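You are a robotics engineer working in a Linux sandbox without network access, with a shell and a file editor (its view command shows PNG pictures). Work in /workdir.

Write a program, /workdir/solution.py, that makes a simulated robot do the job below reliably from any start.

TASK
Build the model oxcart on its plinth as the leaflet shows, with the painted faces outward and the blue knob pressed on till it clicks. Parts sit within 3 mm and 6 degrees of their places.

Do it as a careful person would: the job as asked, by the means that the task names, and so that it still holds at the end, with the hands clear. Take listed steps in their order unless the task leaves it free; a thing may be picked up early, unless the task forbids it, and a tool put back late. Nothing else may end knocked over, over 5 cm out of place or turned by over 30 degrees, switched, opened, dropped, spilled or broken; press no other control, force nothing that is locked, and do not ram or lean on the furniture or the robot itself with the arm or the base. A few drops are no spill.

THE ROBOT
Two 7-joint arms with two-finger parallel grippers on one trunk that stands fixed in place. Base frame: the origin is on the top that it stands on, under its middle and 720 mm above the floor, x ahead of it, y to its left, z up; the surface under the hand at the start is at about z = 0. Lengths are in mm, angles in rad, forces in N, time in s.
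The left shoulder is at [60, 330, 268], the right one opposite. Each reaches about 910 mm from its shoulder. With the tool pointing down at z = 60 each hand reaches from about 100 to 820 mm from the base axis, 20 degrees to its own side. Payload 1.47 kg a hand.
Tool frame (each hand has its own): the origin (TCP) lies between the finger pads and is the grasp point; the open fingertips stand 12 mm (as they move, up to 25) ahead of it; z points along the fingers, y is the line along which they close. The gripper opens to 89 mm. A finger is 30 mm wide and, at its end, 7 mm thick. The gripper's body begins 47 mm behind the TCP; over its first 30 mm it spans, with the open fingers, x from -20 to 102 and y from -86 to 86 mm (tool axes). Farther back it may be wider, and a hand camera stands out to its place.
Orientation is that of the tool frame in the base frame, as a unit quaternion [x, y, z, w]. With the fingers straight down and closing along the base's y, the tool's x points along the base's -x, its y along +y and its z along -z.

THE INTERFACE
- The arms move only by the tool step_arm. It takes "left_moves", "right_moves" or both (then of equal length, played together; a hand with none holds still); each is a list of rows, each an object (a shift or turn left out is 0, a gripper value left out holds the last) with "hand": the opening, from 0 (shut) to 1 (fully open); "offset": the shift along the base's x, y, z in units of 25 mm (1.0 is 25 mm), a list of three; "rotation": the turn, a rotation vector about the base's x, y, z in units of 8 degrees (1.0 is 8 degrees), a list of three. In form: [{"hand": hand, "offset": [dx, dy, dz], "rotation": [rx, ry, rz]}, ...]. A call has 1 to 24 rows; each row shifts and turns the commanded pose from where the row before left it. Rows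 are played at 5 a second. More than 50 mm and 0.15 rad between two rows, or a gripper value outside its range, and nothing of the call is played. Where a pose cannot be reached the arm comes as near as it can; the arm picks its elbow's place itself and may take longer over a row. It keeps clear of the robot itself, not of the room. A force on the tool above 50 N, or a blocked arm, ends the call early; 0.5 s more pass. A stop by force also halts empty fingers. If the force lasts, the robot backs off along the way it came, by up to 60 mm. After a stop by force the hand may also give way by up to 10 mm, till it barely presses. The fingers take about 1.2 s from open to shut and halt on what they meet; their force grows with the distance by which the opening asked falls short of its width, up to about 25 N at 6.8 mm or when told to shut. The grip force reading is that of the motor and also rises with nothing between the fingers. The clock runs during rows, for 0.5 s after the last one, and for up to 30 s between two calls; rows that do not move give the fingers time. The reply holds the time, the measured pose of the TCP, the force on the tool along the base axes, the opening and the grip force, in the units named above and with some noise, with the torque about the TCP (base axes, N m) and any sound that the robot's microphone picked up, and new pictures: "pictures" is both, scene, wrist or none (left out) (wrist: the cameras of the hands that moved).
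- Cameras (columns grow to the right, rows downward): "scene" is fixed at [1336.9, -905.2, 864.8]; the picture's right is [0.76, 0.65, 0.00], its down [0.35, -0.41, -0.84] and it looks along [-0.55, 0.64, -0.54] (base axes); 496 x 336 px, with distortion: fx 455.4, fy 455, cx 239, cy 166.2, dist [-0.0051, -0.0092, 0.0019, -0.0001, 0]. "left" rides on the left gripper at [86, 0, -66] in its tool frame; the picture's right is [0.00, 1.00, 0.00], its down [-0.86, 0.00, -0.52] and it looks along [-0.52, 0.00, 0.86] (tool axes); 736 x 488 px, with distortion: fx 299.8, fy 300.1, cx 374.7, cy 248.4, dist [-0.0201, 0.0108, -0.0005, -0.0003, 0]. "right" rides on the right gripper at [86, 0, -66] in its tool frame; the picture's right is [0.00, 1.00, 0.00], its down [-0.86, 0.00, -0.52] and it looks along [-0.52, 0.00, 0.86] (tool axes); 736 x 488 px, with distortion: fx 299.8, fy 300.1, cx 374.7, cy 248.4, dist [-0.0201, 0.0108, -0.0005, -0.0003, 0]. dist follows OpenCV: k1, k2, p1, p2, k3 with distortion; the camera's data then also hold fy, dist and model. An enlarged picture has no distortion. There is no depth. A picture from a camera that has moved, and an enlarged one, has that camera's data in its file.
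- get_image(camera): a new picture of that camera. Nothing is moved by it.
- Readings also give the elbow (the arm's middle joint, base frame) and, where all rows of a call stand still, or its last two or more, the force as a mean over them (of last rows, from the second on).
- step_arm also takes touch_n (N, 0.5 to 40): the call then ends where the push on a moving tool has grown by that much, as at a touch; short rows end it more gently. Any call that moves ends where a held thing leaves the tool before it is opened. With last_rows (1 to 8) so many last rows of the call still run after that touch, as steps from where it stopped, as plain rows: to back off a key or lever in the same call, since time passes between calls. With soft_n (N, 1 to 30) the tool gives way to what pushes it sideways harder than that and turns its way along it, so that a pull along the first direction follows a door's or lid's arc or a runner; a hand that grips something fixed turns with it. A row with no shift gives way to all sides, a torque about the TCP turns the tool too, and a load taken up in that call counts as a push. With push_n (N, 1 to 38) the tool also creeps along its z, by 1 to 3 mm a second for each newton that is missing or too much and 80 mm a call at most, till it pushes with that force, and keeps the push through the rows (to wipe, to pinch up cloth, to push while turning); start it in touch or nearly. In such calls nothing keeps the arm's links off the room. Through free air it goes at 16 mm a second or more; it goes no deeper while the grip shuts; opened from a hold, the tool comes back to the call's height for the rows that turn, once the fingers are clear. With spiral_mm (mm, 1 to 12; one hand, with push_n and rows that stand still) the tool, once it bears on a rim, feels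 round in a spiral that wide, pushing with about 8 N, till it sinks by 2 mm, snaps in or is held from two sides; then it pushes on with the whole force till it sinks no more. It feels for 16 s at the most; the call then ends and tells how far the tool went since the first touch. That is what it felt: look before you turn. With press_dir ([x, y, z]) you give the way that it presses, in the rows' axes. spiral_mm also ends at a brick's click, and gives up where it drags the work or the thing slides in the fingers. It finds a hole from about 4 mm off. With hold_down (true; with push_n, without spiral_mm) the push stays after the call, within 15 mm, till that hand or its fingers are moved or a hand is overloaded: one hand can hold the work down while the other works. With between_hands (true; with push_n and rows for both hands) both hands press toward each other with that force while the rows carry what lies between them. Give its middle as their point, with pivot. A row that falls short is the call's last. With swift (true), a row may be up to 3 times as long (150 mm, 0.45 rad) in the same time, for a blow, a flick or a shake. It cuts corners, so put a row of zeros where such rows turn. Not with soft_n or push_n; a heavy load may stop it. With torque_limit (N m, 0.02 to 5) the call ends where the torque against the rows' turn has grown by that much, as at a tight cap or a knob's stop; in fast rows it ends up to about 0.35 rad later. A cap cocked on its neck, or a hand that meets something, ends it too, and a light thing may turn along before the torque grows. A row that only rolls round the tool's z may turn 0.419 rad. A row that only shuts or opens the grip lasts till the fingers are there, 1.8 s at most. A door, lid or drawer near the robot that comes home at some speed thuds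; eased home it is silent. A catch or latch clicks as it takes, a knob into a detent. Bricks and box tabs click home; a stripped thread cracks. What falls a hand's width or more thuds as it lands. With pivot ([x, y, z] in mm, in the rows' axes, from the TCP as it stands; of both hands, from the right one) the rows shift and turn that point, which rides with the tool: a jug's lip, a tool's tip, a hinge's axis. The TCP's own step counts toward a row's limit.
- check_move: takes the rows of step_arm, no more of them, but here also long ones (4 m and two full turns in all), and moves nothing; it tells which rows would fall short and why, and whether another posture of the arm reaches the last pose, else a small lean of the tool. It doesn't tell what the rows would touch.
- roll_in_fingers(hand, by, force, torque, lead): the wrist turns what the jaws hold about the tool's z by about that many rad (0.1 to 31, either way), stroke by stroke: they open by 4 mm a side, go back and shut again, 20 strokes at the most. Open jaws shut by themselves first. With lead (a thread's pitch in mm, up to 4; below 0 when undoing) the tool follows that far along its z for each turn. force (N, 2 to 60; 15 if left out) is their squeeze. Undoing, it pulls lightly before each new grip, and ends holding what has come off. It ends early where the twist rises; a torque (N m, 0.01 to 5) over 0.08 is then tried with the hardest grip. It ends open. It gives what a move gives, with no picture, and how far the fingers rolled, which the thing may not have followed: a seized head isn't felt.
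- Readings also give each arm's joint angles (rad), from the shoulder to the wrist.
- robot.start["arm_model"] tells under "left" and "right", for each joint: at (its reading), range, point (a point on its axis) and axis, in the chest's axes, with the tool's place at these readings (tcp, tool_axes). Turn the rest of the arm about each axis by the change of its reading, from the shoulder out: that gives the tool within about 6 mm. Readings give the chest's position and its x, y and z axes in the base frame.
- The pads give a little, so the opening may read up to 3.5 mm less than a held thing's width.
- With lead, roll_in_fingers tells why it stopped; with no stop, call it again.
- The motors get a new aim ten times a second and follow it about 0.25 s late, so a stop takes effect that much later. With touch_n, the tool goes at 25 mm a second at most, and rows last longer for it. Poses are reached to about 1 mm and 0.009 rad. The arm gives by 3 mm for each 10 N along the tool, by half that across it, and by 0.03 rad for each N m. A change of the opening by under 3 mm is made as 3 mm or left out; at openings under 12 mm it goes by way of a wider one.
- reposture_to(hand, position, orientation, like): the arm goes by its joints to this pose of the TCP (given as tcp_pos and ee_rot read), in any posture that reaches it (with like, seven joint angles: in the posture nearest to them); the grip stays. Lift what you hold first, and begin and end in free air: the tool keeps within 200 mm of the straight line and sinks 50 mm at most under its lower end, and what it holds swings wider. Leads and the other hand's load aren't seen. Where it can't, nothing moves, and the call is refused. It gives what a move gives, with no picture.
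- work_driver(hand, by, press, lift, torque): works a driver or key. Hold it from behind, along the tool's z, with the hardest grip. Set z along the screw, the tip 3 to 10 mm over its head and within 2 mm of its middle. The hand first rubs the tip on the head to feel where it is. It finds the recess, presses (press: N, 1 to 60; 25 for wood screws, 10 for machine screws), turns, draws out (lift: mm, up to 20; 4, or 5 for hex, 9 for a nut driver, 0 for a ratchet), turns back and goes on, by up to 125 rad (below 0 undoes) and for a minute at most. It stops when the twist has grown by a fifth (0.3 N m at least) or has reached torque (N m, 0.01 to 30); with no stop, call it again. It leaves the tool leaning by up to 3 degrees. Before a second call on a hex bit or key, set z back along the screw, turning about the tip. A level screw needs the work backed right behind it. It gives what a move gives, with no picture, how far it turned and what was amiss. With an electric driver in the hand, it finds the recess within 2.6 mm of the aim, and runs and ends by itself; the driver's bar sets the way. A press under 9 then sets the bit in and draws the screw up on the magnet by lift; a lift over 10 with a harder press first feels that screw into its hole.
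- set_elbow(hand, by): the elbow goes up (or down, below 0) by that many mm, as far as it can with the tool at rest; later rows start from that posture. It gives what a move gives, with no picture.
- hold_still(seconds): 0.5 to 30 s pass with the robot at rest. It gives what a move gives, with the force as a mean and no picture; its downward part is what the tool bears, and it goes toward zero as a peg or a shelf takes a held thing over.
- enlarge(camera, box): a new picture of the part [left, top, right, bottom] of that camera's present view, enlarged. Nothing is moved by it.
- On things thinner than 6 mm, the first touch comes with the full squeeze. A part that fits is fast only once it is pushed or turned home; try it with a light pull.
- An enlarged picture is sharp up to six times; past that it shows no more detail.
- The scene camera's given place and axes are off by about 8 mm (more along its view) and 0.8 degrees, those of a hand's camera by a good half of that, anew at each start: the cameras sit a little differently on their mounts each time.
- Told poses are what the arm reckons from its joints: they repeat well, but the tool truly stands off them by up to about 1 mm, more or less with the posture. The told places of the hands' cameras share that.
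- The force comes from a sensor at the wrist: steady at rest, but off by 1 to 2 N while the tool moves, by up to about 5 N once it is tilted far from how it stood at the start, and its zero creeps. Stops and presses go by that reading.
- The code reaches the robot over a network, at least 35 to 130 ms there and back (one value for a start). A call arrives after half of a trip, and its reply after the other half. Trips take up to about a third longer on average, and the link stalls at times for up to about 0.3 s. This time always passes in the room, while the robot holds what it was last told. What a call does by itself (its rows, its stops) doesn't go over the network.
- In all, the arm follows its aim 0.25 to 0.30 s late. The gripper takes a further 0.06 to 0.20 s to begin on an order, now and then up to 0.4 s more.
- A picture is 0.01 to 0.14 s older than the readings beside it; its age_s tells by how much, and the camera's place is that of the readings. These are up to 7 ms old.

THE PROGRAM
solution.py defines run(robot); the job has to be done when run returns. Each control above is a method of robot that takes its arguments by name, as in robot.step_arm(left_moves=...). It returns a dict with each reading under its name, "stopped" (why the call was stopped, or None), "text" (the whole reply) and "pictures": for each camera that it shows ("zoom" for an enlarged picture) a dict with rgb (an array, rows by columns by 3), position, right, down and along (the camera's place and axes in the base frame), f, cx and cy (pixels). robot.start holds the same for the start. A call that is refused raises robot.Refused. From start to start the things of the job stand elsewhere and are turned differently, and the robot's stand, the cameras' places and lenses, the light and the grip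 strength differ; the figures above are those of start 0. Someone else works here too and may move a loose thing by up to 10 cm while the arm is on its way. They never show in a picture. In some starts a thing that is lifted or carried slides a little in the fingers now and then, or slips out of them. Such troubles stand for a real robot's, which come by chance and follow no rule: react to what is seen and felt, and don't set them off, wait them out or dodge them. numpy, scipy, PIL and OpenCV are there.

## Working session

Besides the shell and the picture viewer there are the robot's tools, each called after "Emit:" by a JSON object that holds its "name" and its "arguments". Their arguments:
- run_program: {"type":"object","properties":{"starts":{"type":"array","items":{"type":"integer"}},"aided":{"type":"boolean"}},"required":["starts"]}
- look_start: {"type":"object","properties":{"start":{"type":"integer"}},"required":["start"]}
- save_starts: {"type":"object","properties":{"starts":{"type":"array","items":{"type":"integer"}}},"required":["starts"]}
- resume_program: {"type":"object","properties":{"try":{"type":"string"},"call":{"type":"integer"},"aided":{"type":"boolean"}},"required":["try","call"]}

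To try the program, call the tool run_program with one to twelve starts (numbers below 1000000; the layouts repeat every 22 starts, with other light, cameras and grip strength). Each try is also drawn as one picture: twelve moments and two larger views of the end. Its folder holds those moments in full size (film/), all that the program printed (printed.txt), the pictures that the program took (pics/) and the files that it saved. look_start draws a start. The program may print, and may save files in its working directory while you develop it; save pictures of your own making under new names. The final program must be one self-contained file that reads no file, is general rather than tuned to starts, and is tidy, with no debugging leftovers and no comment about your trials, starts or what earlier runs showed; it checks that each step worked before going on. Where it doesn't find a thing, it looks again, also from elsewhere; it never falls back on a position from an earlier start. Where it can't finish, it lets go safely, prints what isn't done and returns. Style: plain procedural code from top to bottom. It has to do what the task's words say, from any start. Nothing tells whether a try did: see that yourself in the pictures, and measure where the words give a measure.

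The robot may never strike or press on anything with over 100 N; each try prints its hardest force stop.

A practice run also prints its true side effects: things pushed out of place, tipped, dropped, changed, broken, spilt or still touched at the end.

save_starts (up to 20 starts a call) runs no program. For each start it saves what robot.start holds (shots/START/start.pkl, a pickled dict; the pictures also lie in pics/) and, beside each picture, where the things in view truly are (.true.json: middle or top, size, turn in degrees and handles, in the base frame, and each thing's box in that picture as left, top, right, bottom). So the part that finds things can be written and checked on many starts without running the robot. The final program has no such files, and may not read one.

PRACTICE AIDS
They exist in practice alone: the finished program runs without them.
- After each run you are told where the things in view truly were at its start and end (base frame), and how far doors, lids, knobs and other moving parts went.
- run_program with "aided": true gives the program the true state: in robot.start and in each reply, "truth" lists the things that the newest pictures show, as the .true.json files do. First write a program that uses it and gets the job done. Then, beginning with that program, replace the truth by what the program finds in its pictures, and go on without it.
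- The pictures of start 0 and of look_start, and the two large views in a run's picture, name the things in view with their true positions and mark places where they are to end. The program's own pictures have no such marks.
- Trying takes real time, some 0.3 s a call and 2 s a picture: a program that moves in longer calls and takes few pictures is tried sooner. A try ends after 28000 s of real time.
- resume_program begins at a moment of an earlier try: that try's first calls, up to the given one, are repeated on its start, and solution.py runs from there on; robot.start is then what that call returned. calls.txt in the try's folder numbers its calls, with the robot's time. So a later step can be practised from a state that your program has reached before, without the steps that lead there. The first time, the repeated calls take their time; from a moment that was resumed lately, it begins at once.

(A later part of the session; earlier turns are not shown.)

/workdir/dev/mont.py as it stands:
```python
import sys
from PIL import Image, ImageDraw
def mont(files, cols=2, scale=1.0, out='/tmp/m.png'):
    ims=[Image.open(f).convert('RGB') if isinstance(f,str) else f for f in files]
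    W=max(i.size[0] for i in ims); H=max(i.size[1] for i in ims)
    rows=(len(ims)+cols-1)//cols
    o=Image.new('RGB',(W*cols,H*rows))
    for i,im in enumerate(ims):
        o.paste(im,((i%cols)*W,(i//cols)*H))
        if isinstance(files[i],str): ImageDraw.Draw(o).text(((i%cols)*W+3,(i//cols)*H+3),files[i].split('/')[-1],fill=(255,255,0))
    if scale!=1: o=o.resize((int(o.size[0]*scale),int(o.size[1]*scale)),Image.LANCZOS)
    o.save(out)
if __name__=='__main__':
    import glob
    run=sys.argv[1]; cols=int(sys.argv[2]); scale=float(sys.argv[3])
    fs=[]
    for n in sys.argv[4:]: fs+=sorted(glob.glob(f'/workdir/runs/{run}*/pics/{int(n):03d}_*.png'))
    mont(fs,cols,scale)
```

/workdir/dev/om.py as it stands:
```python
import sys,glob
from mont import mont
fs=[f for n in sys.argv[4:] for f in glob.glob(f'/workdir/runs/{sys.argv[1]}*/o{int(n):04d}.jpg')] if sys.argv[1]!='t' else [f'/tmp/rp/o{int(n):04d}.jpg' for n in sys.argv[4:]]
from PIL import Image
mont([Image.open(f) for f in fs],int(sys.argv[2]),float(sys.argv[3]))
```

```bash
cd /workdir; cat src/i_job.py; cat dev/wrap.py dev/build.py
```

```text
# ---------------------------------------------------------------- taking and placing parts

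# The leaflet's steps: the part's name, its kind, what it sits on, and its pose there.
STEPS = [("chassis", "chassis", "plinth", shift(-50, 0, 72))]
for kind_, parent_, ends_, place_ in (
        ("wheel", "chassis", ("left", "right"), shift(0, 66, 0)), ("pin", "chassis", ("left", "right"), shift(0, 87, -11.5)),
        ("floor", "chassis", ("",), shift(0, 0, 11)), ("side", "floor", ("left", "right"), shift(0, 44.5, 10)),
        ("gate", "floor", ("front", "rear"), shift(62, 0, 10) @ turn(Z, -90)), ("sack", "floor", ("front", "rear"), shift(27.7, 0, 10)),
        ("bar", "floor", ("front", "rear"), shift(62, 0, 67.3)), ("yoke", "chassis", ("",), shift(176.1, 0, 3)),
        ("knob", "chassis", ("",), shift(176.1, 0, 24.6))):
    STEPS += [(f"{end} {kind_}".strip(), kind_, parent_, way @ place_) for end, way in zip(ends_, (np.eye(4), HALF_TURN))]
# From a part's place to where it just comes free, in its own axes.
ENTRY = dict(chassis=12 * Z, wheel=44.6 * Y, pin=19.5 * Z, floor=9.6 * Z, side=9.5 * Z, gate=57 * Z, sack=57 * Z, bar=12.2 * Z,
             yoke=18 * Z, knob=11.5 * Z)
# How loosely a part sits in its place.
PLAY = dict(chassis=slack(0.3, (0.5, 0.3, 0.4)), wheel=slack((0.3, 1.5, 0.3), 1), pin=slack((0.3, 0.3, 0.5), 1), floor=slack(0.3, (0.3, 1, 0.3)),
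            side=slack(0.3, (1, 0.2, 0.2)), gate=slack(0.6, 0.7), sack=slack((2, 2, 0.3), 0.5), bar=slack(0.5, 0.4),
            yoke=slack(0.4, (2, 1, 3)), knob=slack((0.3, 0.3, 3), 1))
IN_HAND = slack((2, 0.3, 2), (0.6, 4, 0.6))


def family_of(thing):
    """A thing with all that it sits on and all that sits on these."""
    def root(member):
        return root(member["parent"]) if isinstance(member["parent"], dict) else member
    return [member for member in STATE["things"] if root(member) is root(thing)]


def refit(views, things, reaches=(5, 3, 2, 1.5, 1)):
    adjust(views, things, things + errors_in(views), reaches)


def loose_parts(kind):
    return [thing for thing in STATE["things"] if thing["kind"] == kind and not any(thing is built for built in STATE["built"].values())]


def lose(thing, why):
    """Notes that a thing has to be looked for again."""
    pose = pose_of(thing)
    seat(thing, None, pose, FREE)["lost"] = True
    raise Trouble(f"the {thing['kind']} {why}")


def check_hold(hand):
    for thing in held_by(hand):
        if STATE["stances"][hand]["width"] < max(thing["width"] - 6, 1.5):
            lose(thing, "slipped out of the fingers")


def take(plan):
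    """Picks a part up and lifts it clear."""
    hand, thing = plan["hand"], plan["thing"]
    park(other(hand))
    set_width(hand, max(plan["opening"], 60))
    travel(hand, pose_of(thing) @ plan["tool"] @ shift(0, 0, -BACK_OFF))
    views = [look(hand)]
    refit(views, family_of(thing))
    if likeness(thing, views) < CONVINCING:
        lose(thing, "is not where it was")
    set_width(hand, plan["opening"])
    goal = pose_of(thing) @ plan["tool"]
    go(hand, goal @ shift(0, 0, -30), 12)
    if move({hand: goal}, 3, touch_n=6) and apart(tool(hand), goal)[0] > 2.5:
        go(hand, goal @ shift(0, 0, -BACK_OFF), 12)
        lose(thing, "could not be reached")
    width = set_width(hand, 0)
    if not max(plan["width"] - 7, 1.5) < width < plan["width"] + 4:
        set_width(hand, plan["opening"])
        go(hand, goal @ shift(0, 0, -BACK_OFF), 12)
        lose(thing, "did not come between the fingers")
    slid = untwist(inverse(tool(hand)) @ goal) * (1, 0, 1, 0, 1, 0)
    seat(thing, hand, twist(slid) @ inverse(plan["tool"]), IN_HAND)["width"] = plan["width"]
    go(hand, shift(0, 0, 40) @ aim_of(hand), 6)
    check_hold(hand)


def watch_cart(hand, thing, spot):
    """Fits the cart and a part at it to new pictures. With a spot, the other hand's camera looks there too."""
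    views = [look(hand)] + ([] if spot is None else [look(other(hand), spot)])
    check_hold(hand)
    refit(views, list(STATE["built"].values()) + [thing])
    return views


def push_home(hand, kind, aim, way):
    """Pushes the part in a hand along the way into its place. Returns how far short of it the part stays."""
    move({hand: aim(-1.0 if kind != "wheel" else 0.0)}, 1.5, touch_n=4)
    call("hold_still", seconds=0.5)
    return (aim(0) - tool(hand))[:3, 3] @ way


def insert(hand, thing, name, parent, place):
    """Carries the part in a hand to its place on the cart and pushes it home."""
    kind = thing["kind"]
    lead = (pose_of(parent) @ place)[:3, :3] @ ENTRY[kind]
    grip = dict(tool=inverse(pose_of(thing)) @ tool(hand), width=thing["width"])
    stand = best_stand(hand, kind, grip, equal_poses(kind, pose_of(parent) @ place), lead + 15 * Z, surroundings(hand, (), False), 25)
    if stand["pose"] is None:
        raise Trouble(f"the {kind} cannot be set in with this grip")
    place = inverse(pose_of(parent)) @ stand["pose"]
    depth = np.linalg.norm(lead)

    def aim(short):
        return pose_of(parent) @ place @ shift(*short * unit(ENTRY[kind])) @ inverse(pose_of(thing)) @ tool(hand)

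    park(other(hand))
    travel(hand, shift(0, 0, 18) @ aim(depth + 4))
    targets = np.r_[carry(stand["pose"] @ shift(*ENTRY[kind]), shape_of(kind)["skin"][:30, :3]), [stand["pose"][:3, 3] + lead + Z] * 10]
    spot = targets.mean(0) if go_and_see(other(hand), targets, [carry(tool(hand), CAMERA_AT)], (250, 320, 390)) else None
    watch_cart(hand, thing, spot)
    for attempt in range(3):
        go(hand, aim(depth + 4), 8)
        watch_cart(hand, thing, spot)
        go(hand, aim(depth + 3), 8)
        if push_home(hand, kind, aim, -unit(lead)) < 1.5:
            break
        watch_cart(hand, thing, spot)
    last = pose_of(thing)
    set_width(hand, stand["opening"])
    set_pose(seat(thing, parent, place, slack(3, 4)), last)
    go(hand, aim_of(hand) @ shift(0, 0, -BACK_OFF), 10)
    set_width(hand, 60)
    confirm(hand, thing, name, spot)


def confirm(hand, thing, name, spot):
    """Checks in new pictures that a part sits in its place, and counts it as built."""
    views = watch_cart(hand, thing, spot)
    distance, angle = apart(twist(thing["step"]), np.eye(4))
    if likeness(thing, views) < CONVINCING or distance > 2.5 or angle > 5:
        lose(thing, "does not sit in its place")
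    thing["slack"] = PLAY[thing["kind"]]
    STATE["built"][name] = thing


def build(name, kind, parent, place):
    """One step of the leaflet, with all that may have to be done over again."""
    trouble = None
    for _ in range(2):
        try:
            for thing in [thing for thing in STATE["things"] if thing.get("lost")]:
                find_again(thing, centre_of(thing))
            goal = pose_of(parent) @ place
            if kind == "floor":
                return lay_floor(loose_parts(kind)[0], parent, place)
            if not any(held_by(hand) for hand in HANDS):
                lead = goal[:3, :3] @ ENTRY[kind]
                plan = plan_fetch(loose_parts(kind), equal_poses(kind, goal), lead + 15 * Z)
                if plan is None:
                    raise Trouble(f"there is no grip on the {kind}")
                take(plan)
            hand = next(hand for hand in HANDS if held_by(hand))
            return insert(hand, held_by(hand)[0], name, parent, place)
        except Trouble as new_trouble:
            trouble = new_trouble
    raise trouble


# ================================================================ dev wrapper
import pickle, time, zlib, base64, traceback, os
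np.set_printoptions(precision=2, suppress=True, linewidth=200)
DEV = dict(n=0, replies=[], t0=time.process_time(), draw=True, out='.', truth={})
def log(*a):
    DEV.setdefault('f', None)
    if DEV['f'] is None: DEV['f'] = open(DEV['out'] + '/log.txt', 'w')
    print(*a, file=DEV['f'], flush=True)
def deg(s): return np.array(s) * [1, 1, 1, 57.3, 57.3, 57.3]
def brief(P): return np.r_[P[:3, 3], np.degrees(np.arctan2(P[1, 0], P[0, 0])), np.degrees(np.arccos(np.clip(abs(P[2, 2]), 0, 1)))].round(1)
_call = call
def call(control, **kw):
    r = _call(control, **kw); DEV['n'] += 1
    DEV['replies'].append((control, {k: ({c: {a: b for a, b in p.items() if a != 'rgb'} for c, p in v.items()} if k == 'pictures' and v else v) for k, v in r.items()}))
    for t in r.get('truth') or []: DEV['truth'][t['name'], DEV['n']] = t
    if control in ('step_arm', 'reposture_to', 'hold_still'):
        hs = [h for h in HANDS if h + '_moves' in kw or kw.get('hand') == h] or DEV.get('last', HANDS); DEV['last'] = hs
        s = ' '.join(f"{h[0]}{brief(tool(h))} w{STATE['stances'][h]['width']:.1f} F{STATE['stances'][h]['force'].round(1)}" for h in hs)
        rows = kw.get(hs[0] + '_moves', [])
        log(f"   {DEV['n']} {control[:4]}{len(rows) or ''}", *[f'{k}={v}' for k, v in kw.items() if k.endswith(('_n', '_mm'))], s, (r['stopped'] or '')[:75].replace(' hand): the force on the tool changed by as much',''), *[l for l in r['text'].split('\n') if 'sound' in l.lower() or 'heard' in l.lower()])
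    return r
_make_view = make_view
def make_view(*a):
    v = _make_view(*a); v['n'] = DEV['n']; return v
def overlay(v, things, tag=''):
    if not DEV['draw']: return
    im = np.clip(v['rgb'] * 1.15, 0, 255).astype(np.uint8)
    for t in things:
        line = seen_outline(t, v)
        if line is None: continue
        for p in project(v, inverse(camera_pose(v)) @ pose_of(t, v['stances']), line['points']):
            cv2.circle(im, tuple((p * 16).round().astype(int)), 10, (0, 255, 0) if isinstance(t['parent'], str) else (0, 255, 255), -1, cv2.LINE_AA, 4)
    cv2.putText(im, f"{v['n']} {tag}", (3, 15), 0, 0.55, (255, 255, 0)); cv2.imwrite(f"{DEV['out']}/o{v['n']:04d}.jpg", im[..., ::-1], [1, 88])
_refit = refit
def refit(views, things, *a):
    before = [pose_of(t) for t in things]
    _refit(views, things, *a)
    for v in views: overlay(v, things, DEV.get('step', ''))
    log('  fit', [v['n'] for v in views], *[f"{t['kind']}{deg(untwist(inverse(b) @ pose_of(t))).round(1)}{np.array(agreement(t, views))}" for t, b in zip(things, before) if t is things[-1] or t is things[0] or t is DEV.get('target')])
_search = search
def search(kind, views, *a):
    f = _search(kind, views, *a); log(' search', kind, len(views), *[f'{s:.2f}{brief(pose_of(t)).round()}' for s, t in f[:3]], 'cpu %.0f' % (time.process_time() - DEV['t0']))
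    return f
_take = take
def take(plan):
    DEV['target'] = plan['thing']
    log(' take', plan['hand'], brief(pose_of(plan['thing'])), 'tool', brief(pose_of(plan['thing']) @ plan['tool']), 'cost %.2f' % plan['cost'], 'open', plan['opening'], 'cpu %.0f' % (time.process_time() - DEV['t0']))
    return _take(plan)
_confirm = confirm
def confirm(hand, thing, name, spot):
    goal = pose_of(dict(thing, step=np.zeros(6)))
    try: return _confirm(hand, thing, name, spot)
    finally: log(' confirm', name, deg(thing['step']))
_push_home = push_home
def push_home(hand, kind, aim, way):
    log('  before', deg(untwist(inverse(aim(0)) @ tool(hand))).round(1))
    left = _push_home(hand, kind, aim, way)
    log('  after', deg(untwist(inverse(aim(0)) @ tool(hand))).round(1), 'left %.1f' % left); return left
def _init(self, *a):
    Exception.__init__(self, *a); log(' TROUBLE', DEV['n'], *a); DEV.setdefault('troubles', []).append(f"{DEV['n']}:{str(a[0])[:60]}")
Trouble.__init__ = _init
def snapshot(name):
    pickle.dump((DEV['n'], {k: v for k, v in STATE.items() if k != 'robot'}), open(f"{DEV['out']}/s_{name.replace(' ', '_')}.pkl", 'wb'))
_build = build
def build(name, *a):
    if name == DEV.get('until'): raise SystemExit
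    DEV['step'] = name; log('==', name, 'call', DEV['n'], 'cpu %.0f' % (time.process_time() - DEV['t0'])); snapshot(name)
    return _build(name, *a)
_survey = survey
def survey():
    if 'resume' in DEV:
        DEV['n'], state = pickle.loads(zlib.decompress(base64.b64decode(DEV['resume']))); STATE.update(state); return
    _survey()
    log(' mounts', *[deg(STATE['mounts'][h]['step']) for h in HANDS])
_run = run
def run(robot):
    try: _run(robot)
    except SystemExit: pass
    except Exception: log(traceback.format_exc()); print(traceback.format_exc()[-600:])
    finally:
        pickle.dump((DEV['n'] - len(DEV['replies']), {k: v for k, v in robot.start.items() if k != 'pictures'}, DEV['replies'], DEV.get('resume')), open(DEV['out'] + '/replies.pkl', 'wb'))
        print('built', len(STATE['built']) - 1, 'calls', DEV['n'], 'cpu %.0f' % (time.process_time() - DEV['t0']), *DEV.get('troubles', [])[:8], sep=' ')
"""build.py [dev [until=NAME] [resume=RUN:step] [extra=FILE]] | final"""
import glob,sys,zlib,base64,pickle
src=''.join(open(f).read() for f in sorted(glob.glob('/workdir/src/[a-z]_*.py')))
open('/workdir/dev/sol.py','w').write(src)
dev=src+open('/workdir/dev/wrap.py').read()
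open('/workdir/dev/soldev.py','w').write(dev)
if len(sys.argv)>1:
    o=dict(a.split('=') for a in sys.argv[2:])
    if 'until' in o: dev+=f"DEV['until']={o['until'].replace('_',' ')!r}\n"
    if 'resume' in o:
        r,s=o['resume'].split(':'); b=open(glob.glob(f'/workdir/runs/{r}*/s_{s}.pkl')[0],'rb').read()
        dev+=f"DEV['resume']={base64.b64encode(zlib.compress(b))!r}\n"; print('resume at call',pickle.loads(b)[0])
    if 'extra' in o: dev+=open(o['extra']).read()
    open('/workdir/solution.py','w').write(dev if sys.argv[1]=='dev' else src)
```

```bash
cd /workdir; cat src/c_vision.py src/d_fit.py
```

```text
# ---------------------------------------------------------------- pictures

CAMERA_AT = np.array([86.0, 0.0, -66.0])


def make_view(hand, picture, stances):
    """A picture without distortion, with how both hands stood when it was taken."""
    lens = np.array([[picture["f"], 0, picture["cx"] - 0.5], [0, picture.get("fy", picture["f"]), picture["cy"] - 0.5], [0, 0, 1]])
    rgb = picture["rgb"]
    if "dist" in picture:
        maps = cv2.initUndistortRectifyMap(lens, np.array(picture["dist"]), None, lens, rgb.shape[1::-1], cv2.CV_32FC1)
        rgb = cv2.remap(rgb, *maps, cv2.INTER_LINEAR, borderMode=cv2.BORDER_REPLICATE)
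    on_tool, axes = shift(*CAMERA_AT), np.c_[picture["right"], picture["down"], picture["along"]]
    on_tool[:3, :3] = stances[hand]["told"][:3, :3].T @ Rotation.from_matrix(axes).as_matrix()
    return dict(hand=hand, rgb=cv2.GaussianBlur(rgb.astype(np.float32), (0, 0), 0.7), lens=lens, stances=dict(stances), on_tool=on_tool)


def tool_pose(stance):
    """Where a tool truly stands: the told pose with the small error that the pictures reveal."""
    return stance["told"] @ twist(stance["error"]["step"])


def camera_pose(view):
    return tool_pose(view["stances"][view["hand"]]) @ view["on_tool"] @ twist(STATE["mounts"][view["hand"]]["step"])


def project(view, to_camera, points):
    """Pixels of points, given the pose of their frame in the camera's frame."""
    rays = points @ (view["lens"] @ to_camera[:3, :3]).T + view["lens"] @ to_camera[:3, 3]
    return rays[..., :2] / np.maximum(rays[..., 2:], 1.0)


def in_picture(view, pixels, margin=3):
    rows, columns = view["rgb"].shape[:2]
    return (pixels > margin).all(-1) & (pixels[..., 0] < columns - margin) & (pixels[..., 1] < rows - margin)


def sample(image, pixels):
    pixels = pixels.astype(np.float32)
    return cv2.remap(image, pixels, None, cv2.INTER_LINEAR, borderMode=cv2.BORDER_REPLICATE)


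def hidden(points, eye, blockers):
    """Which points cannot be seen from the eye for these (shape, pose) pairs."""
    covered = np.zeros(len(points), bool)
    lengths = np.linalg.norm(eye - points, axis=1)
    rays = (eye - points) / lengths[:, None]
    for shape, pose in blockers:
        to_centre = carry(pose, shape["centre"]) - points
        nearest = np.clip(dot(to_centre, rays), 0, lengths)[:, None] * rays
        near = np.flatnonzero(~covered & (np.linalg.norm(to_centre - nearest, axis=1) < shape["radius"]))
        if len(near):
            normals = pose[:3, :3] @ shape["planes"][:, :3].T
            gaps = (points[near] - pose[:3, 3]) @ normals + shape["planes"][:, 3] + 0.15
            rates = rays[near] @ normals
            crossings = -gaps / np.where(np.abs(rates) < 1e-9, 1e-9, rates)
            enter = np.maximum.reduceat(np.where(rates < -1e-9, crossings, 0.3), shape["first_plane"], axis=1)
            leave = np.minimum.reduceat(np.where(rates >= -1e-9, crossings, 1e9), shape["first_plane"], axis=1)
            covered[near] = (np.maximum(enter, 0.3) < np.minimum(leave, lengths[near, None])).any(1)
    return covered


def outline(shape, pose, view, blockers):
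    """The points of a shape's edges that a view shows, and for each the direction across the edge."""
    to_camera = inverse(camera_pose(view)) @ pose
    eye = inverse(to_camera)[:3, 3]
    edges = shape["edges"]
    sight = unit(eye - edges[:, :3])
    first, second = dot(sight, edges[:, 6:9]), dot(sight, edges[:, 9:12])
    rim = (first > 0) != (second > 0)
    crease = (np.minimum(first, second) > 0.15) & (dot(edges[:, 6:9], edges[:, 9:12]) < 0.75) & (edges[:, 14] == 0)
    keep = (rim | crease) & (edges[:, 13] > 0)
    edges, rim, sight = edges[keep], rim[keep], sight[keep]
    middle = unit(edges[:, 6:9] + edges[:, 9:12])
    across = unit(np.cross(edges[:, 3:6], sight))
    across *= np.where(dot(across, middle) < 0, -1, 1)[:, None]
    rounding = np.where(rim[:, None], across, middle) - middle / np.maximum(dot(middle, edges[:, 6:9]), 0.3)[:, None]
    points = edges[:, :3] + edges[:, 12:13] * rounding
    keep = np.flatnonzero(in_picture(view, project(view, to_camera, points)))
    keep = keep[~hidden(carry(pose, edges[keep, :3]), carry(pose, eye), [(shape, pose)] + blockers)]
    return dict(points=points[keep], across=across[keep], along=edges[keep, 3:6], rim=rim[keep],
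                paint=edges[keep, 13].astype(int), pixel=np.linalg.norm(eye - points[keep], axis=1) / view["lens"][0, 0])


def find_edges(view, to_camera, line, reach):
    """For each outline point: how far off (mm) the likeliest edge of the picture lies, and how clear it is."""
    half = int(np.clip(2 * reach / np.median(line["pixel"]), 4, 60))
    steps = np.arange(-half - 6, half + 7) / 2
    probes = line["points"][:, None] + (line["pixel"][:, None] * steps)[..., None] * line["across"][:, None]
    aside = (1.2 * line["pixel"][:, None] * line["along"])[:, None]
    colours = sum(sample(view["rgb"], project(view, to_camera, probes + k * aside)) for k in (-1, 0, 1)) / 3
    chances = paint_chances()[line["paint"][:, None], colour_bins(view["hand"], colours)]
    inside, outside = (chances[:, :-12] + chances[:, 3:-9]) / 2, (chances[:, 12:] + chances[:, 9:-3]) / 2
    fitting = np.where(line["rim"][:, None], np.maximum(inside - outside, 0.3 * inside), 0.5 * np.minimum(inside, outside))
    fitting = np.where(line["paint"][:, None] > 1, 0.1 + 0.9 * fitting, 0.4)
    slope = np.linalg.norm(colours[:, 6:-4] - colours[:, 4:-6], axis=2) / (colours[:, 5:-5].mean(2) + 40)
    before, here, after = slope[:, :-2], slope[:, 1:-1], slope[:, 2:]
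    steps = steps[6:-6]
    worth = ((here > before) & (here >= after)) * np.minimum(here, 0.15) * fitting * np.exp(-5 * (steps / half) ** 2)
    best = np.arange(len(worth)), worth.argmax(1)
    finer = (before - after)[best] / np.minimum((before + after - 2 * here)[best], -1e-6) / 4
    clarity = np.clip((here[best] - 0.025) / 0.08, 0, 1) * (worth[best] > 0)
    return (steps[best[1]] + np.clip(finer, -0.5, 0.5)) * line["pixel"], clarity, fitting[best]


# ---------------------------------------------------------------- fitting things to pictures

def slack(shifts, degrees):
    """How far a pose may plausibly be off: mm along and degrees about the three axes."""
    return np.r_[np.broadcast_to(shifts, 3), np.radians(np.broadcast_to(degrees, 3))]


FREE, RESTING = slack(20, 20), slack((20, 20, 0.5), (0.4, 0.4, 20))
STANCE_SLACK, MOUNT_SLACK = slack(0.45, 0.08), slack((4, 4, 8), 0.5)
SPIN_AXIS = dict(wheel=Y, pin=Z, sack=Z, knob=Z)


def seat(thing, parent, pose, play):
    """Ties a thing to its parent: None for the table, a hand's name, or another thing."""
    thing.update(parent=parent, seat=pose, step=np.zeros(6), slack=play)
    return thing


def step_frame(thing, stances=None):
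    """The frame in which a thing's step from its seat counts: its parent's axes at its own origin."""
    parent = thing["parent"]
    if parent is None:
        frame = np.eye(4)
    elif isinstance(parent, str):
        frame = tool_pose((stances or STATE["stances"])[parent])
    else:
        frame = pose_of(parent, stances)
    return frame @ shift(*thing["seat"][:3, 3])


def pose_of(thing, stances=None):
    return step_frame(thing, stances) @ twist(thing["step"]) @ shift(*-thing["seat"][:3, 3]) @ thing["seat"]


def set_pose(thing, pose):
    """Puts a thing at a pose, keeping its seat."""
    thing["step"] = untwist(inverse(step_frame(thing)) @ pose @ inverse(thing["seat"]) @ shift(*thing["seat"][:3, 3]))
    return thing


def centre_of(thing):
    return carry(pose_of(thing), shape_of(thing["kind"])["centre"])


def blockers_in(view, but=None):
    """The shapes and poses of all that may hide something in this view."""
    stances = view["stances"]
    return ([(hand_shape(round(stance["width"]), hand != view["hand"]), tool_pose(stance)) for hand, stance in stances.items()]
            + [(shape_of(thing["kind"]), pose_of(thing, stances)) for thing in STATE["things"] if thing is not but])


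def seen_outline(thing, view):
    """The outline of a thing in a view, or None where it is too far off or too little of it shows."""
    pose, shape = pose_of(thing, view["stances"]), shape_of(thing["kind"])
    centre = carry(inverse(camera_pose(view)) @ pose, shape["centre"])
    if np.linalg.norm(centre) > 560 + shape["radius"] or np.linalg.norm(centre[:2]) > 1.5 * centre[2] + 1.8 * shape["radius"]:
        return None
    line = outline(shape, pose, view, [] if thing["kind"] == "fingers" else blockers_in(view, thing))
    return line if len(line["points"]) > 4 else None


def movers_of(thing, view):
    """Every unknown that moves a thing in a view: (unknown, frame of its step, sign)."""
    stances = view["stances"]
    own = stances[view["hand"]]
    movers = [(STATE["mounts"][view["hand"]], camera_pose(view), -1), (own["error"], tool_pose(own), -1)]
    while isinstance(thing, dict):
        movers.append((thing, shift(*pose_of(thing, stances)[:3, 3] - step_frame(thing, stances)[:3, 3]) @ step_frame(thing, stances), 1))
        thing = thing["parent"]
    return movers + ([(stances[thing]["error"], tool_pose(stances[thing]), 1)] if thing else [])


def adjust(views, things, unknowns, reaches, more=()):
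    """Moves the unknowns (things, tool errors, camera mounts) till the things' outlines lie on the pictures' edges.

    Each reach is how far (mm) one round looks for edges; more holds further (view, thing) pairs.
    Returns each unknown's remaining uncertainty.
    """
    columns = {id(unknown): slice(6 * i, 6 * i + 6) for i, unknown in enumerate(unknowns)}
    stiffness = np.concatenate([unknown["slack"] for unknown in unknowns]) ** -2
    for reach in reaches:
        matrix, pull = np.diag(stiffness), -stiffness * np.concatenate([unknown["step"] for unknown in unknowns])
        for view, thing in [*itertools.product(views, things), *more]:
            line = seen_outline(thing, view)
            if line is None:
                continue
            pose = pose_of(thing, view["stances"])
            gaps, clarity, fitting = find_edges(view, inverse(camera_pose(view)) @ pose, line, reach)
            weights = clarity * fitting / ((1.5 * line["pixel"]) ** 2 + 0.25 ** 2)
            weights /= (1 + (gaps / np.maximum(reach / 4, 0.6 * line["pixel"])) ** 2) ** 1.5
            points, across = carry(pose, line["points"]), line["across"] @ pose[:3, :3].T
            slopes = []
            for unknown, frame, sign in movers_of(thing, view):
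                if id(unknown) in columns:
                    rates = np.c_[across @ frame[:3, :3], np.cross(points - frame[:3, 3], across) @ frame[:3, :3]]
                    slopes.append((columns[id(unknown)], sign * rates))
            for rows, first in slopes:
                pull[rows] += first.T @ (weights * gaps)
                for others, second in slopes:
                    matrix[rows, others] += first.T @ (weights[:, None] * second)
        for unknown in unknowns:
            if unknown.get("kind") in SPIN_AXIS:
                spin = np.r_[0, 0, 0, (twist(unknown["step"]) @ unknown["seat"])[:3, :3] @ SPIN_AXIS[unknown["kind"]]]
                matrix[columns[id(unknown)], columns[id(unknown)]] += 1e8 * np.outer(spin, spin)
        change = np.linalg.solve(matrix, pull)
        for unknown in unknowns:
            step, further = unknown["step"], change[columns[id(unknown)]]
            unknown["step"] = np.r_[step[:3] + further[:3], untwist(twist(further) @ twist(step))[3:]]
    return np.sqrt(np.diag(np.linalg.inv(matrix))).reshape(-1, 6)


def errors_in(views):
    """The errors of the told tool poses that bear on these views, each once."""
    return list({id(stance["error"]): stance["error"] for view in views for stance in view["stances"].values()}.values())


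def calibrate_on_fingers(views):
    """Finds how a camera sits on its hand from where the open fingers stand in all of its pictures."""
    view = dict(views[0], rgb=np.sort([np.minimum(view["rgb"], 120) for view in views], axis=0)[-3:].mean(0))
    fingers, mount = seat(dict(kind="fingers"), view["hand"], np.eye(4), FREE), STATE["mounts"][view["hand"]]
    line = seen_outline(fingers, view)
    points, across = line["points"][line["rim"]], line["across"][line["rim"]]
    light = np.log(view["rgb"].max(2) + 10)

    def contrast(offset):
        to_camera = inverse(view["on_tool"] @ shift(*offset))
        inner, outer = (sample(light, project(view, to_camera, points[None] + k * across)) for k in (-1.5, 1.5))
        return np.minimum(outer - inner, 0.6).mean()

    offsets = list(itertools.product(np.arange(-15, 16, 1.5), np.arange(-15, 16, 1.5), np.arange(-27, 28, 3.0)))
    mount["step"] = np.r_[max(offsets, key=contrast), 0, 0, 0]
    adjust([view], [fingers], [mount], (2.5, 2, 1.5, 1, 1))
    return view, fingers
```

```bash
cd /workdir; cat src/e_find.py; ls runs; ls dev; sed -n '/== floor/,$p' runs/013_start0/log.txt | cut -c1-220
```

```text
# ---------------------------------------------------------------- colours

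TABLE_COLOUR = np.array([139.0, 87.0, 48.0])
# Paint, how common it is, then the mean and the spread of log(red / green), log(blue / green) and log brightness.
SHADES = [("table", 0.6, 0.51, -0.62, 4.0, 0.07, 0.1, 0.3), ("table", 4, 0.43, -0.53, 4.53, 0.04, 0.07, 0.15),
          ("tray", 0.5, 0.26, -0.28, 4.1, 0.06, 0.06, 0.3), ("tray", 1.2, 0.21, -0.27, 4.72, 0.03, 0.04, 0.17),
          ("dark", 0.2, 0.6, -0.45, 3.6, 0.07, 0.11, 0.3), ("dark", 0.5, 0.45, -0.26, 4.18, 0.06, 0.05, 0.17),
          ("dark", 0.3, 0.31, -0.18, 4.53, 0.06, 0.04, 0.2), ("room", 0.7, 0.66, -0.14, 4.27, 0.07, 0.05, 0.2),
          ("red", 0.7, 1.17, -0.44, 3.73, 0.22, 0.12, 0.3), ("red", 0.5, 0.88, -0.27, 4.39, 0.22, 0.1, 0.25),
          ("blue", 0.3, 0.05, 0.2, 3.6, 0.15, 0.15, 0.46), ("blue", 0.7, -0.26, 0.4, 3.95, 0.14, 0.12, 0.35),
          ("yellow", 0.3, 0.38, -1.27, 4.3, 0.06, 0.28, 0.26), ("yellow", 0.7, 0.32, -1.1, 4.85, 0.05, 0.22, 0.17),
          ("green", 0.4, -0.3, -0.57, 3.9, 0.18, 0.1, 0.25), ("green", 0.6, -0.48, -0.52, 4.48, 0.14, 0.08, 0.2),
          ("wood", 0.5, 0.33, -0.5, 4.45, 0.06, 0.05, 0.24), ("wood", 1, 0.27, -0.46, 4.97, 0.04, 0.05, 0.17),
          ("brass", 0.25, 0.62, -1.2, 3.68, 0.08, 0.2, 0.2), ("brass", 0.25, 0.46, -0.84, 4.14, 0.08, 0.16, 0.27),
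          ("black", 0.7, 0.18, -0.1, 3.55, 0.1, 0.09, 0.33), ("paper", 1, 0.1, -0.12, 5.25, 0.04, 0.04, 0.2)]
TINT_LOW, TINT_STEP, TINT_BINS = np.array([-1.0, -1.9, 2.4]), np.array([0.025, 0.025, 0.2]), (112, 112, 16)


@functools.lru_cache(None)
def paint_chances():
    """For each paint and each bin of colours, the chance that such a pixel shows that paint."""
    tints = TINT_LOW + TINT_STEP * (np.indices(TINT_BINS).reshape(3, -1).T + 0.5)
    chances = np.zeros((len(PAINTS), len(tints)), np.float32)
    for paint, weight, *numbers in SHADES:
        mean, spread = np.reshape(numbers, (2, 3))
        chances[PAINTS.index(paint)] += weight / spread.prod() * (1 + (((tints - mean) / spread) ** 2).sum(1) / 12) ** -7.5
    chances /= chances.sum(0) + 0.1
    for paint, lookalike in (("red", "room"), ("brass", "yellow"), ("black", "blue")):
        chances[PAINTS.index(paint)] += 0.33 * chances[PAINTS.index(lookalike)]
    return chances


def tint_of(rgb):
    logs = np.log(rgb + 8)
    return np.stack([logs[..., 0] - logs[..., 1], logs[..., 2] - logs[..., 1], logs.mean(-1)], axis=-1)


def balance_colours(views):
    """Sets a camera's colour gains so that the table top has its usual colour."""
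    spots = np.mgrid[250:700:8, -500:500:8, 0:1].reshape(3, -1).T
    pixels = [project(view, inverse(camera_pose(view)), spots) for view in views]
    colours = np.concatenate([sample(view["rgb"], at[None])[0][in_picture(view, at)] for view, at in zip(views, pixels)])
    gain = np.ones(3)
    for width in (0.25, 0.15, 0.15):
        like = (np.abs(tint_of(colours * gain) - tint_of(TABLE_COLOUR)) < (width, width, 0.7)).all(1)
        gain = TABLE_COLOUR / np.median(colours[like], axis=0)
    STATE["gains"][views[0]["hand"]] = gain.astype(np.float32)


def colour_bins(hand, rgb):
    cells = ((tint_of(rgb * STATE["gains"][hand]) - TINT_LOW) / TINT_STEP).astype(np.int32)
    return np.ravel_multi_index(np.moveaxis(cells, -1, 0), TINT_BINS, mode="clip").astype(np.int32)


def tint_bins(view):
    if "bins" not in view:
        view["bins"] = colour_bins(view["hand"], view["rgb"])
    return view["bins"]


# ---------------------------------------------------------------- finding things

TABLE_AREA = np.array([(215, -560), (735, 560)])


def known_scene(view, but=None):
    """The view with, for every third pixel, the depth of the nearest known thing and the paint it accounts for (255: any)."""
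    rows, columns = (np.array(view["rgb"].shape[:2]) + 2) // 3
    rays = np.stack([*np.meshgrid(np.arange(columns) * 3 + 1, np.arange(rows) * 3 + 1), np.ones((rows, columns))], -1)
    rays = (rays @ np.linalg.inv(view["lens"]).T).astype(np.float32)
    depth, claimed = np.full((rows, columns), 1e4, np.float32), np.zeros((rows, columns), np.uint8)
    to_camera = inverse(camera_pose(view))
    for shape, pose in blockers_in(view, but):
        pose = to_camera @ pose
        solids = [solid for solid in shape["solids"] if not solid.get("flat")]
        for solid, planes in zip(solids, np.split(shape["planes"], shape["first_plane"][1:])):
            pixels = project(view, pose, solid["corners"]) / 3
            (left, top), (right, bottom) = np.clip([pixels.min(0), pixels.max(0) + 1], 0, (columns, rows)).astype(int)
            if left == right or top == bottom or carry(pose, solid["corners"])[:, 2].max() < 5:
                continue
            normals = pose[:3, :3] @ planes[:, :3].T
            rates = rays[top:bottom, left:right] @ normals.astype(np.float32) + np.float32(1e-12)
            crossings = (pose[:3, 3] @ normals - planes[:, 3]).astype(np.float32) / rates
            enter, leave = np.where(rates < 0, crossings, 0).max(2), np.where(rates > 0, crossings, 1e4).min(2)
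            nearer = (enter < leave) & (enter < depth[top:bottom, left:right])
            depth[top:bottom, left:right][nearer] = enter[nearer]
            claimed[top:bottom, left:right][nearer] = PAINTS.index(solid["paint"]) if solid["paint"] in ("tray", "dark") else 255
    return dict(view, bins=tint_bins(view), to_camera=to_camera, depth=depth, claimed=cv2.dilate(claimed, np.ones((3, 3))))


def paint_evidence(scene, points, paints):
    """From -1 to 1: whether the picture shows these paints at these points; 0 where it cannot tell."""
    pixels = project(scene, scene["to_camera"], points)
    distance = points @ scene["to_camera"][2, :3] + scene["to_camera"][2, 3]
    shown = in_picture(scene, pixels, 1) & (distance > 20) & (distance < 620)
    columns, rows = np.moveaxis(np.where(shown[..., None], pixels + 0.5, 0).astype(np.int32), -1, 0)
    shown &= scene["depth"][rows // 3, columns // 3] > distance - 4
    evidence = np.minimum(3 * paint_chances()[paints, scene["bins"][rows, columns]] - 1, 1)
    claimed = scene["claimed"][rows // 3, columns // 3]
    return np.where(((claimed == 255) | (claimed == paints)) & (evidence > 0), 0.25, 1) * evidence * shown, shown


def merit(shape, poses, scenes, count):
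    """How well each of these poses of a shape explains the colours in the pictures."""
    skin = shape["skin"][(shape["skin"][:, 6] > 1) & ((shape["skin"][:, 3:6] @ poses[:, 2, :3].T).max(1) > -0.8)][:count]
    turns = poses[:, :3, :3].transpose(0, 2, 1)
    points, normals = skin[:, :3] @ turns + poses[:, None, :3, 3], skin[:, 3:6] @ turns
    total = np.zeros(len(poses))
    for scene in scenes:
        facing = np.maximum(dot(unit(inverse(scene["to_camera"])[:3, 3] - points), normals), 0)
        total += (facing * paint_evidence(scene, points, skin[:, 6].astype(int))[0]).mean(1)
    return 4 * total / len(scenes)


def moved_poses(pose, frame, steps):
    """A pose moved by each of the steps, which count in the given frame."""
    moves = np.tile(np.eye(4), (len(steps), 1, 1))
    moves[:, :3, :3], moves[:, :3, 3] = Rotation.from_rotvec(steps[:, 3:]).as_matrix(), steps[:, :3]
    return frame @ moves @ inverse(frame) @ pose


def best_pose_near(shape, pose, frame, spread, scenes, rounds=8):
    """Searches about a pose, in ever narrower random steps, for the one that best explains the colours."""
    mean, width = np.zeros(6), spread
    for _ in range(rounds):
        steps = mean + width * STATE["dice"].normal(size=(120, 6))
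        merits = merit(shape, moved_poses(pose, frame, steps), scenes, 120 + 2 * int(shape["radius"])) - 0.002 * ((steps / spread) ** 2).sum(1)
        best = np.argsort(-merits)[:14]
        mean, width = steps[best].mean(0), 0.35 * width + 0.75 * steps[best].std(0)
    return merits[best].mean(), moved_poses(pose, frame, mean[None])[0]


def agreement(thing, views):
    """The shares of a thing's outline and of its paint that the views bear out, and how many of its points they show."""
    edges, paints = [], []
    for view in views:
        line = seen_outline(thing, view)
        if line is None:
            continue
        pose, camera = pose_of(thing, view["stances"]), camera_pose(view)
        gaps, clarity, _ = find_edges(view, inverse(camera) @ pose, line, 2.0)
        edges += list((np.minimum(2 * clarity, 1) * (np.abs(gaps) < 0.5 + line["pixel"]))[line["rim"]])
        skin = shape_of(thing["kind"])["skin"][:400]
        points = carry(pose, skin[:, :3])
        pixels = project(view, inverse(camera), points)
        facing = dot(unit(camera[:3, 3] - points), skin[:, 3:6] @ pose[:3, :3].T) > 0.3
        keep = np.flatnonzero(facing & (skin[:, 6] > 1) & in_picture(view, pixels))
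        keep = keep[~hidden(points[keep], camera[:3, 3], blockers_in(view, thing) + [(shape_of(thing["kind"]), pose)])]
        columns, rows = (pixels[keep] + 0.5).astype(int).T
        paints += list(paint_chances()[skin[keep, 6].astype(int), tint_bins(view)[rows, columns]])
    return sum(edges) / (len(edges) + 3), sum(paints) / (len(paints) + 3), len(edges)


def ground_level(spot):
    """The height of the table, tray, plinth or cart floor under a spot."""
    level = 0.0
    for thing in STATE["things"]:
        if thing["kind"] in ("plinth", "body_tray", "wheel_tray", "floor"):
            corners, pose = SOLIDS[thing["kind"]][0]["corners"], pose_of(thing)
            inside = carry(inverse(pose), np.r_[spot[:2], pose[2, 3]])[:2]
            if (inside > corners.min(0)[:2]).all() and (inside < corners.max(0)[:2]).all():
                level = max(level, carry(pose, corners)[:, 2].mean() + np.ptp(corners[:, 2]) / 2)
    return level


def rests_of(kind):
    """The ways in which a thing can rest on level ground, as poses with its centre over the origin."""
    upright, on_end, on_flank, upended = np.eye(4), turn(X, 90), turn(Y, 90), turn(X, 180)
    turns = dict(wheel=[on_end, turn(X, -90), upright], pin=[upright, on_end], sack=[upright, on_end], knob=[upright, on_end],
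                 chassis=[upright, upended], side=[on_end, turn(X, -90)], gate=[on_end, upright], bar=[upright, on_flank], yoke=[upright, on_flank, upended])
    rests = []
    for rest in turns.get(kind, [upright]):
        corners = carry(rest, shape_of(kind)["corners"])
        rests.append(shift(*-(corners.min(0) + corners.max(0))[:2] / 2, -corners[:, 2].min()) @ rest)
    return rests


def likely_spots(shape, scenes, area, heights, count):
    """The places in an area where most of a shape's chief paint shows that nothing known accounts for."""
    paints = shape["skin"][:, 6].astype(int)
    size = np.sqrt(sum(ConvexHull(solid["corners"]).area for solid in shape["solids"] if not solid.get("flat"))) / 8
    cell = max(4.0, size / 4)
    grid = np.stack(np.meshgrid(*(np.arange(low, high, cell) for low, high in np.transpose(area)), heights, indexing="ij"), -1)
    votes, seen = np.zeros(grid.shape[:3]), np.zeros(grid.shape[:3])
    for scene in scenes:
        evidence, shown = paint_evidence(scene, grid, np.bincount(paints[paints > 1]).argmax())
        votes, seen = votes + np.maximum(evidence, 0), seen + shown
    votes = cv2.GaussianBlur(votes / (seen + 1.5), (0, 0), size / cell / 1.5).reshape(-1)
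    grid, spots = grid.reshape(-1, 3), []
    while len(spots) < count and votes.max() > 0.01:
        spots.append(grid[votes.argmax()])
        votes[np.linalg.norm(grid - spots[-1], axis=1) < 2.5 * size] = 0
    return spots


def rough_guesses(kind, scenes, area, rests, anyhow):
    """Poses of a thing that roughly explain the colours in an area, best first: (merit, pose, its ground pose, scenes)."""
    shape, dice = shape_of(kind), STATE["dice"]
    heights = np.arange(8, 180, 12) if anyhow else np.unique([carry(rest, shape["centre"])[2].round() + 4 for rest in rests])
    guesses = []
    for spot in likely_spots(shape, scenes, area, heights, 4 if shape["radius"] > 150 else 6):
        near = [scene for scene in scenes if in_picture(scene, project(scene, scene["to_camera"], spot), -shape["radius"] / 2)]
        starts = [(shift(*spot[:2], ground_level(spot)) @ rest, (1, 1, 0, 0, 0, 1), 250) for rest in rests]
        starts += [(shift(*spot - shape["centre"]), np.ones(6), 1000)] * bool(anyhow)
        for (pose, free, count), quarter in itertools.product(starts * bool(near), range(4)):
            steps = np.c_[dice.normal(0, 0.2 * shape["radius"] + 1, (count, 3)), dice.uniform(-np.pi, np.pi, (count, 2)),
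                          (dice.random(count) + quarter - 2) * np.pi / 2] * free
            poses = moved_poses(pose, shift(*carry(pose, shape["centre"])), steps)
            merits = merit(shape, poses, near, 60 + int(shape["radius"])) * len(near) / (len(near) + 1)
            guesses.append((merits.max(), poses[merits.argmax()], not all(free), near))
    return sorted(guesses, key=lambda guess: -guess[0])


def likeness(thing, views):
    """From 0 to 1: how well the views bear out that a thing is where it is thought to be."""
    edges, paint, count = agreement(thing, views)
    return edges * paint * count / (count + 30)


def search(kind, views, area=TABLE_AREA, anyhow=False):
    """Candidates for a thing that is not yet known, at rest on the ground or lying anyhow: (score, thing), best first."""
    shape = shape_of(kind)
    large = shape["radius"] > 150
    guesses = []
    scenes = [known_scene(view) for view in views]
    for _, pose, grounded, near in rough_guesses(kind, scenes, area, rests_of(kind), anyhow)[:8]:
        tilt = 12 if not grounded else 0.3 if large else 4
        rise = 6 if not grounded else tilt / 3
        spread = slack((2 + shape["radius"] / 8,) * 2 + (rise,), (tilt, tilt, 10))
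        worth, better = best_pose_near(shape, pose, shift(*carry(pose, shape["centre"])), spread, near)
        thing = seat(dict(kind=kind), None, pose, slack((50, 50, rise), (tilt, tilt, 50)) if grounded else FREE)
        guesses.append((worth * len(near) / (len(near) + 1), set_pose(thing, better)))
    guesses, found = [thing for _, thing in sorted(guesses, key=lambda guess: -guess[0])[:4]], []
    if guesses and kind == "plinth":
        guesses[1:] = [seat(dict(kind=kind), None, pose_of(guesses[0]) @ HALF_TURN, guesses[0]["slack"])]
    for thing in guesses[:2 if large else 4]:
        adjust(views, [thing], [thing], [reach for reach in (30, 24, 18, 12, 9, 6, 4) if reach < shape["radius"] / 9] + [3, 2, 2])
        odd = 0.005 * ((thing["step"] / thing["slack"]) ** 2).sum() + 0.08 * (pose_of(thing)[2, 2] < 0.8)
        found.append((likeness(thing, views) - odd, thing))
    return sorted(found, key=lambda pair: -pair[0])
002_start8
003_start0
004_start0
005_start9
006_start0
006_start1
006_start13
006_start14
006_start19
006_start2
006_start3
006_start4
006_start7
006_start9
007_start0
008_start0
009_start0
010_start0
011_start0
012_start0
013_start0
ba.py
build.py
cal4.py
dv.py
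e1.py
e2.py
e3.py
e4.py
e5.py
e6.py
fake.py
fit2.py
fitdim.py
geo.py
lm.py
mont.py
om.py
ortho.py
parts0.py
parts1.py
sol.py
soldev.py
st004.pkl
st005.pkl
st2.pkl
t1.py
t10.py
t11.py
t12.py
t13.py
t14.py
t2.py
t3.py
t4.py
t5.py
t6.py
t7.py
t8.py
t9.py
truth.py
wrap.py
x1.py
xlib.py
== floor call 244 cpu 119
   245 repo r[ 330.  -500.7  300.3   90.2    0.3] w59.7 F[ 0.7 -0.1  0.1] 
   246 step1 l[418.4 -82.7 401.2  89.9   4.9] w0.0 F[ 0.4  0.6 -0.6] 
   247 hold l[418.4 -82.7 401.2  89.9   4.9] w0.0 F[ 0.4  0.7 -0.6] 
   248 repo l[467.7 161.  124.3 -89.7   0.9] w0.0 F[ 0.6  0.6 -0.3] 
   249 step1 l[466.8 160.5  95.1 -89.7   0.9] w0.0 F[ 0.2  0.8 -0.4] 
   250 hold l[466.9 160.4  95.4 -89.7   0.9] w0.0 F[ 0.5  0.7 -0.1] 
  fit [251] body_tray[ 0.1  0.1  0.  -0.1 -0.  -0. ][  0.94   0.74 186.  ] gate[-0.2  0.1 -0.3  0.1  0.5  0.4][0. 0. 0.]
   252 step4 l[466.8 160.5  54.  -89.7   0.3] w0.0 F[ 0.5  0.8 -0.2] 
   253 step9 touch_n=3 l[467.1 160.4  50.  -89.7   0.3] w0.0 F[0.4 0.6 0. ] stopped in row 7 (left as w
   254 step1 l[467.3 160.3  50.  -89.7   0.1] w0.0 F[-0.1  0.8  2.2] 
   255 step9 l[491.6 160.4  50.  -89.6   0.2] w0.0 F[-1.7  0.3  2.9] 
   256 step4 l[492.4 160.6  93.8 -89.6   0.5] w0.0 F[ 0.4  0.6 -0.3] 
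   257 step1 l[500.7 160.1  94.6 -89.6   0.5] w0.0 F[ 0.4  0.7 -0.3] 
   258 hold l[500.7 160.1  94.6 -89.6   0.5] w0.0 F[ 0.4  0.7 -0.3] 
  fit [259] body_tray[ 0.1  0.2  0.1  0.1  0.1 -0. ][  0.97   0.72 194.  ] gate[ 0.1  0.2  0.3  0.1  0.1 -0. ][0. 0. 0.]
 TROUBLE 259 the floor is not where it was
   260 step1 l[500.7 160.1  94.4 -89.6   0.5] w88.8 F[ 0.4  0.7 -0.3] 
   261 hold l[500.7 160.1  94.4 -89.6   0.5] w88.8 F[ 0.4  0.7 -0.3] 
   262 step4 l[472.7 110.7 193.1 -89.8  14.9] w88.8 F[ 0.2  0.7 -1. ] 
   263 hold l[472.9 110.5 193.  -89.8  14.9] w88.8 F[ 0.3  0.7 -0.7] 
   265 repo l[515.2 184.7 192.8  29.9  14.8] w88.8 F[ 0.4  1.  -0.2] 
   266 hold l[515.3 184.6 192.7  29.9  14.9] w88.8 F[ 0.4  1.1 -0.6] 
   268 repo l[420.1 251.5 165.4 120.   35. ] w88.8 F[1.4 0.7 1.9] 
   269 hold l[420.2 251.4 165.4 120.   35. ] w88.8 F[1.3 0.7 1.9] 
 search floor 3 0.55[463. 160.  15.   0.   1.] 0.54[ 463.  160.   15. -180.    1.] 0.53[ 463.  160.   16. -180.    1.] cpu 122
   271 step1 l[420.2 251.4 165.2 120.   35. ] w0.0 F[1.3 0.7 1.9] 
   272 hold l[420.2 251.4 165.2 120.   35. ] w0.0 F[1.3 0.8 1.9] 
   273 repo l[482.8 159.9 124.2 -89.8   0.8] w0.0 F[ 0.5  0.7 -0.1] 
   274 step1 l[483.2 159.9  94.5 -89.8   0.8] w0.0 F[ 0.5  0.8 -0.3] 
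   275 hold l[483.2 159.9  94.8 -89.8   0.8] w0.0 F[ 0.4  0.7 -0.2] 
  fit [276] floor[-0.3  0.5 -0.8  1.   0.   0.2][  0.99   0.43 474.  ]
Traceback (most recent call last):
  File "solution.py", line 1571, in run
    try: _run(robot)
         ~~~~^^^^^^^
  File "solution.py", line 1490, in run
    build(name, kind, STATE["built"][parent], place)
    ~~~~~^^^^^^^^^^^^^^^^^^^^^^^^^^^^^^^^^^^^^^^^^^^
  File "solution.py", line 1562, in build
    return _build(name, *a)
  File "solution.py", line 1371, in build
    return lay_floor(loose_parts(kind)[0], parent, place)
  File "solution.py", line 1431, in lay_floor
    drag_floor(floor)
    ~~~~~~~~~~^^^^^^^
  File "solution.py", line 1406, in drag_floor
    way = 25 - (inverse(pose_of(tray)) @ pose_of(floor))[0, 3]
                        ~~~~~~~^^^^^^
  File "solution.py", line 383, in pose_of
    return step_frame(thing, stances) @ twist(thing["step"]) @ shift(*-thing["seat"][:3, 3]) @ thing["seat"]
           ~~~~~~~~~~^^^^^^^^^^^^^^^^
  File "solution.py", line 372, in step_frame
    parent = thing["parent"]
             ~~~~~^^^^^^^^^^
TypeError: 'NoneType' object is not subscriptable
```

View /workdir/start0/pics/000_scene.png

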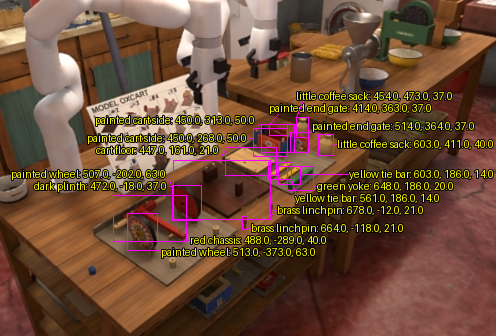

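```bash
cd /workdir; cd dev; python om.py 013 2 0.9 251 259 264 270
```

```text
(no output)
```

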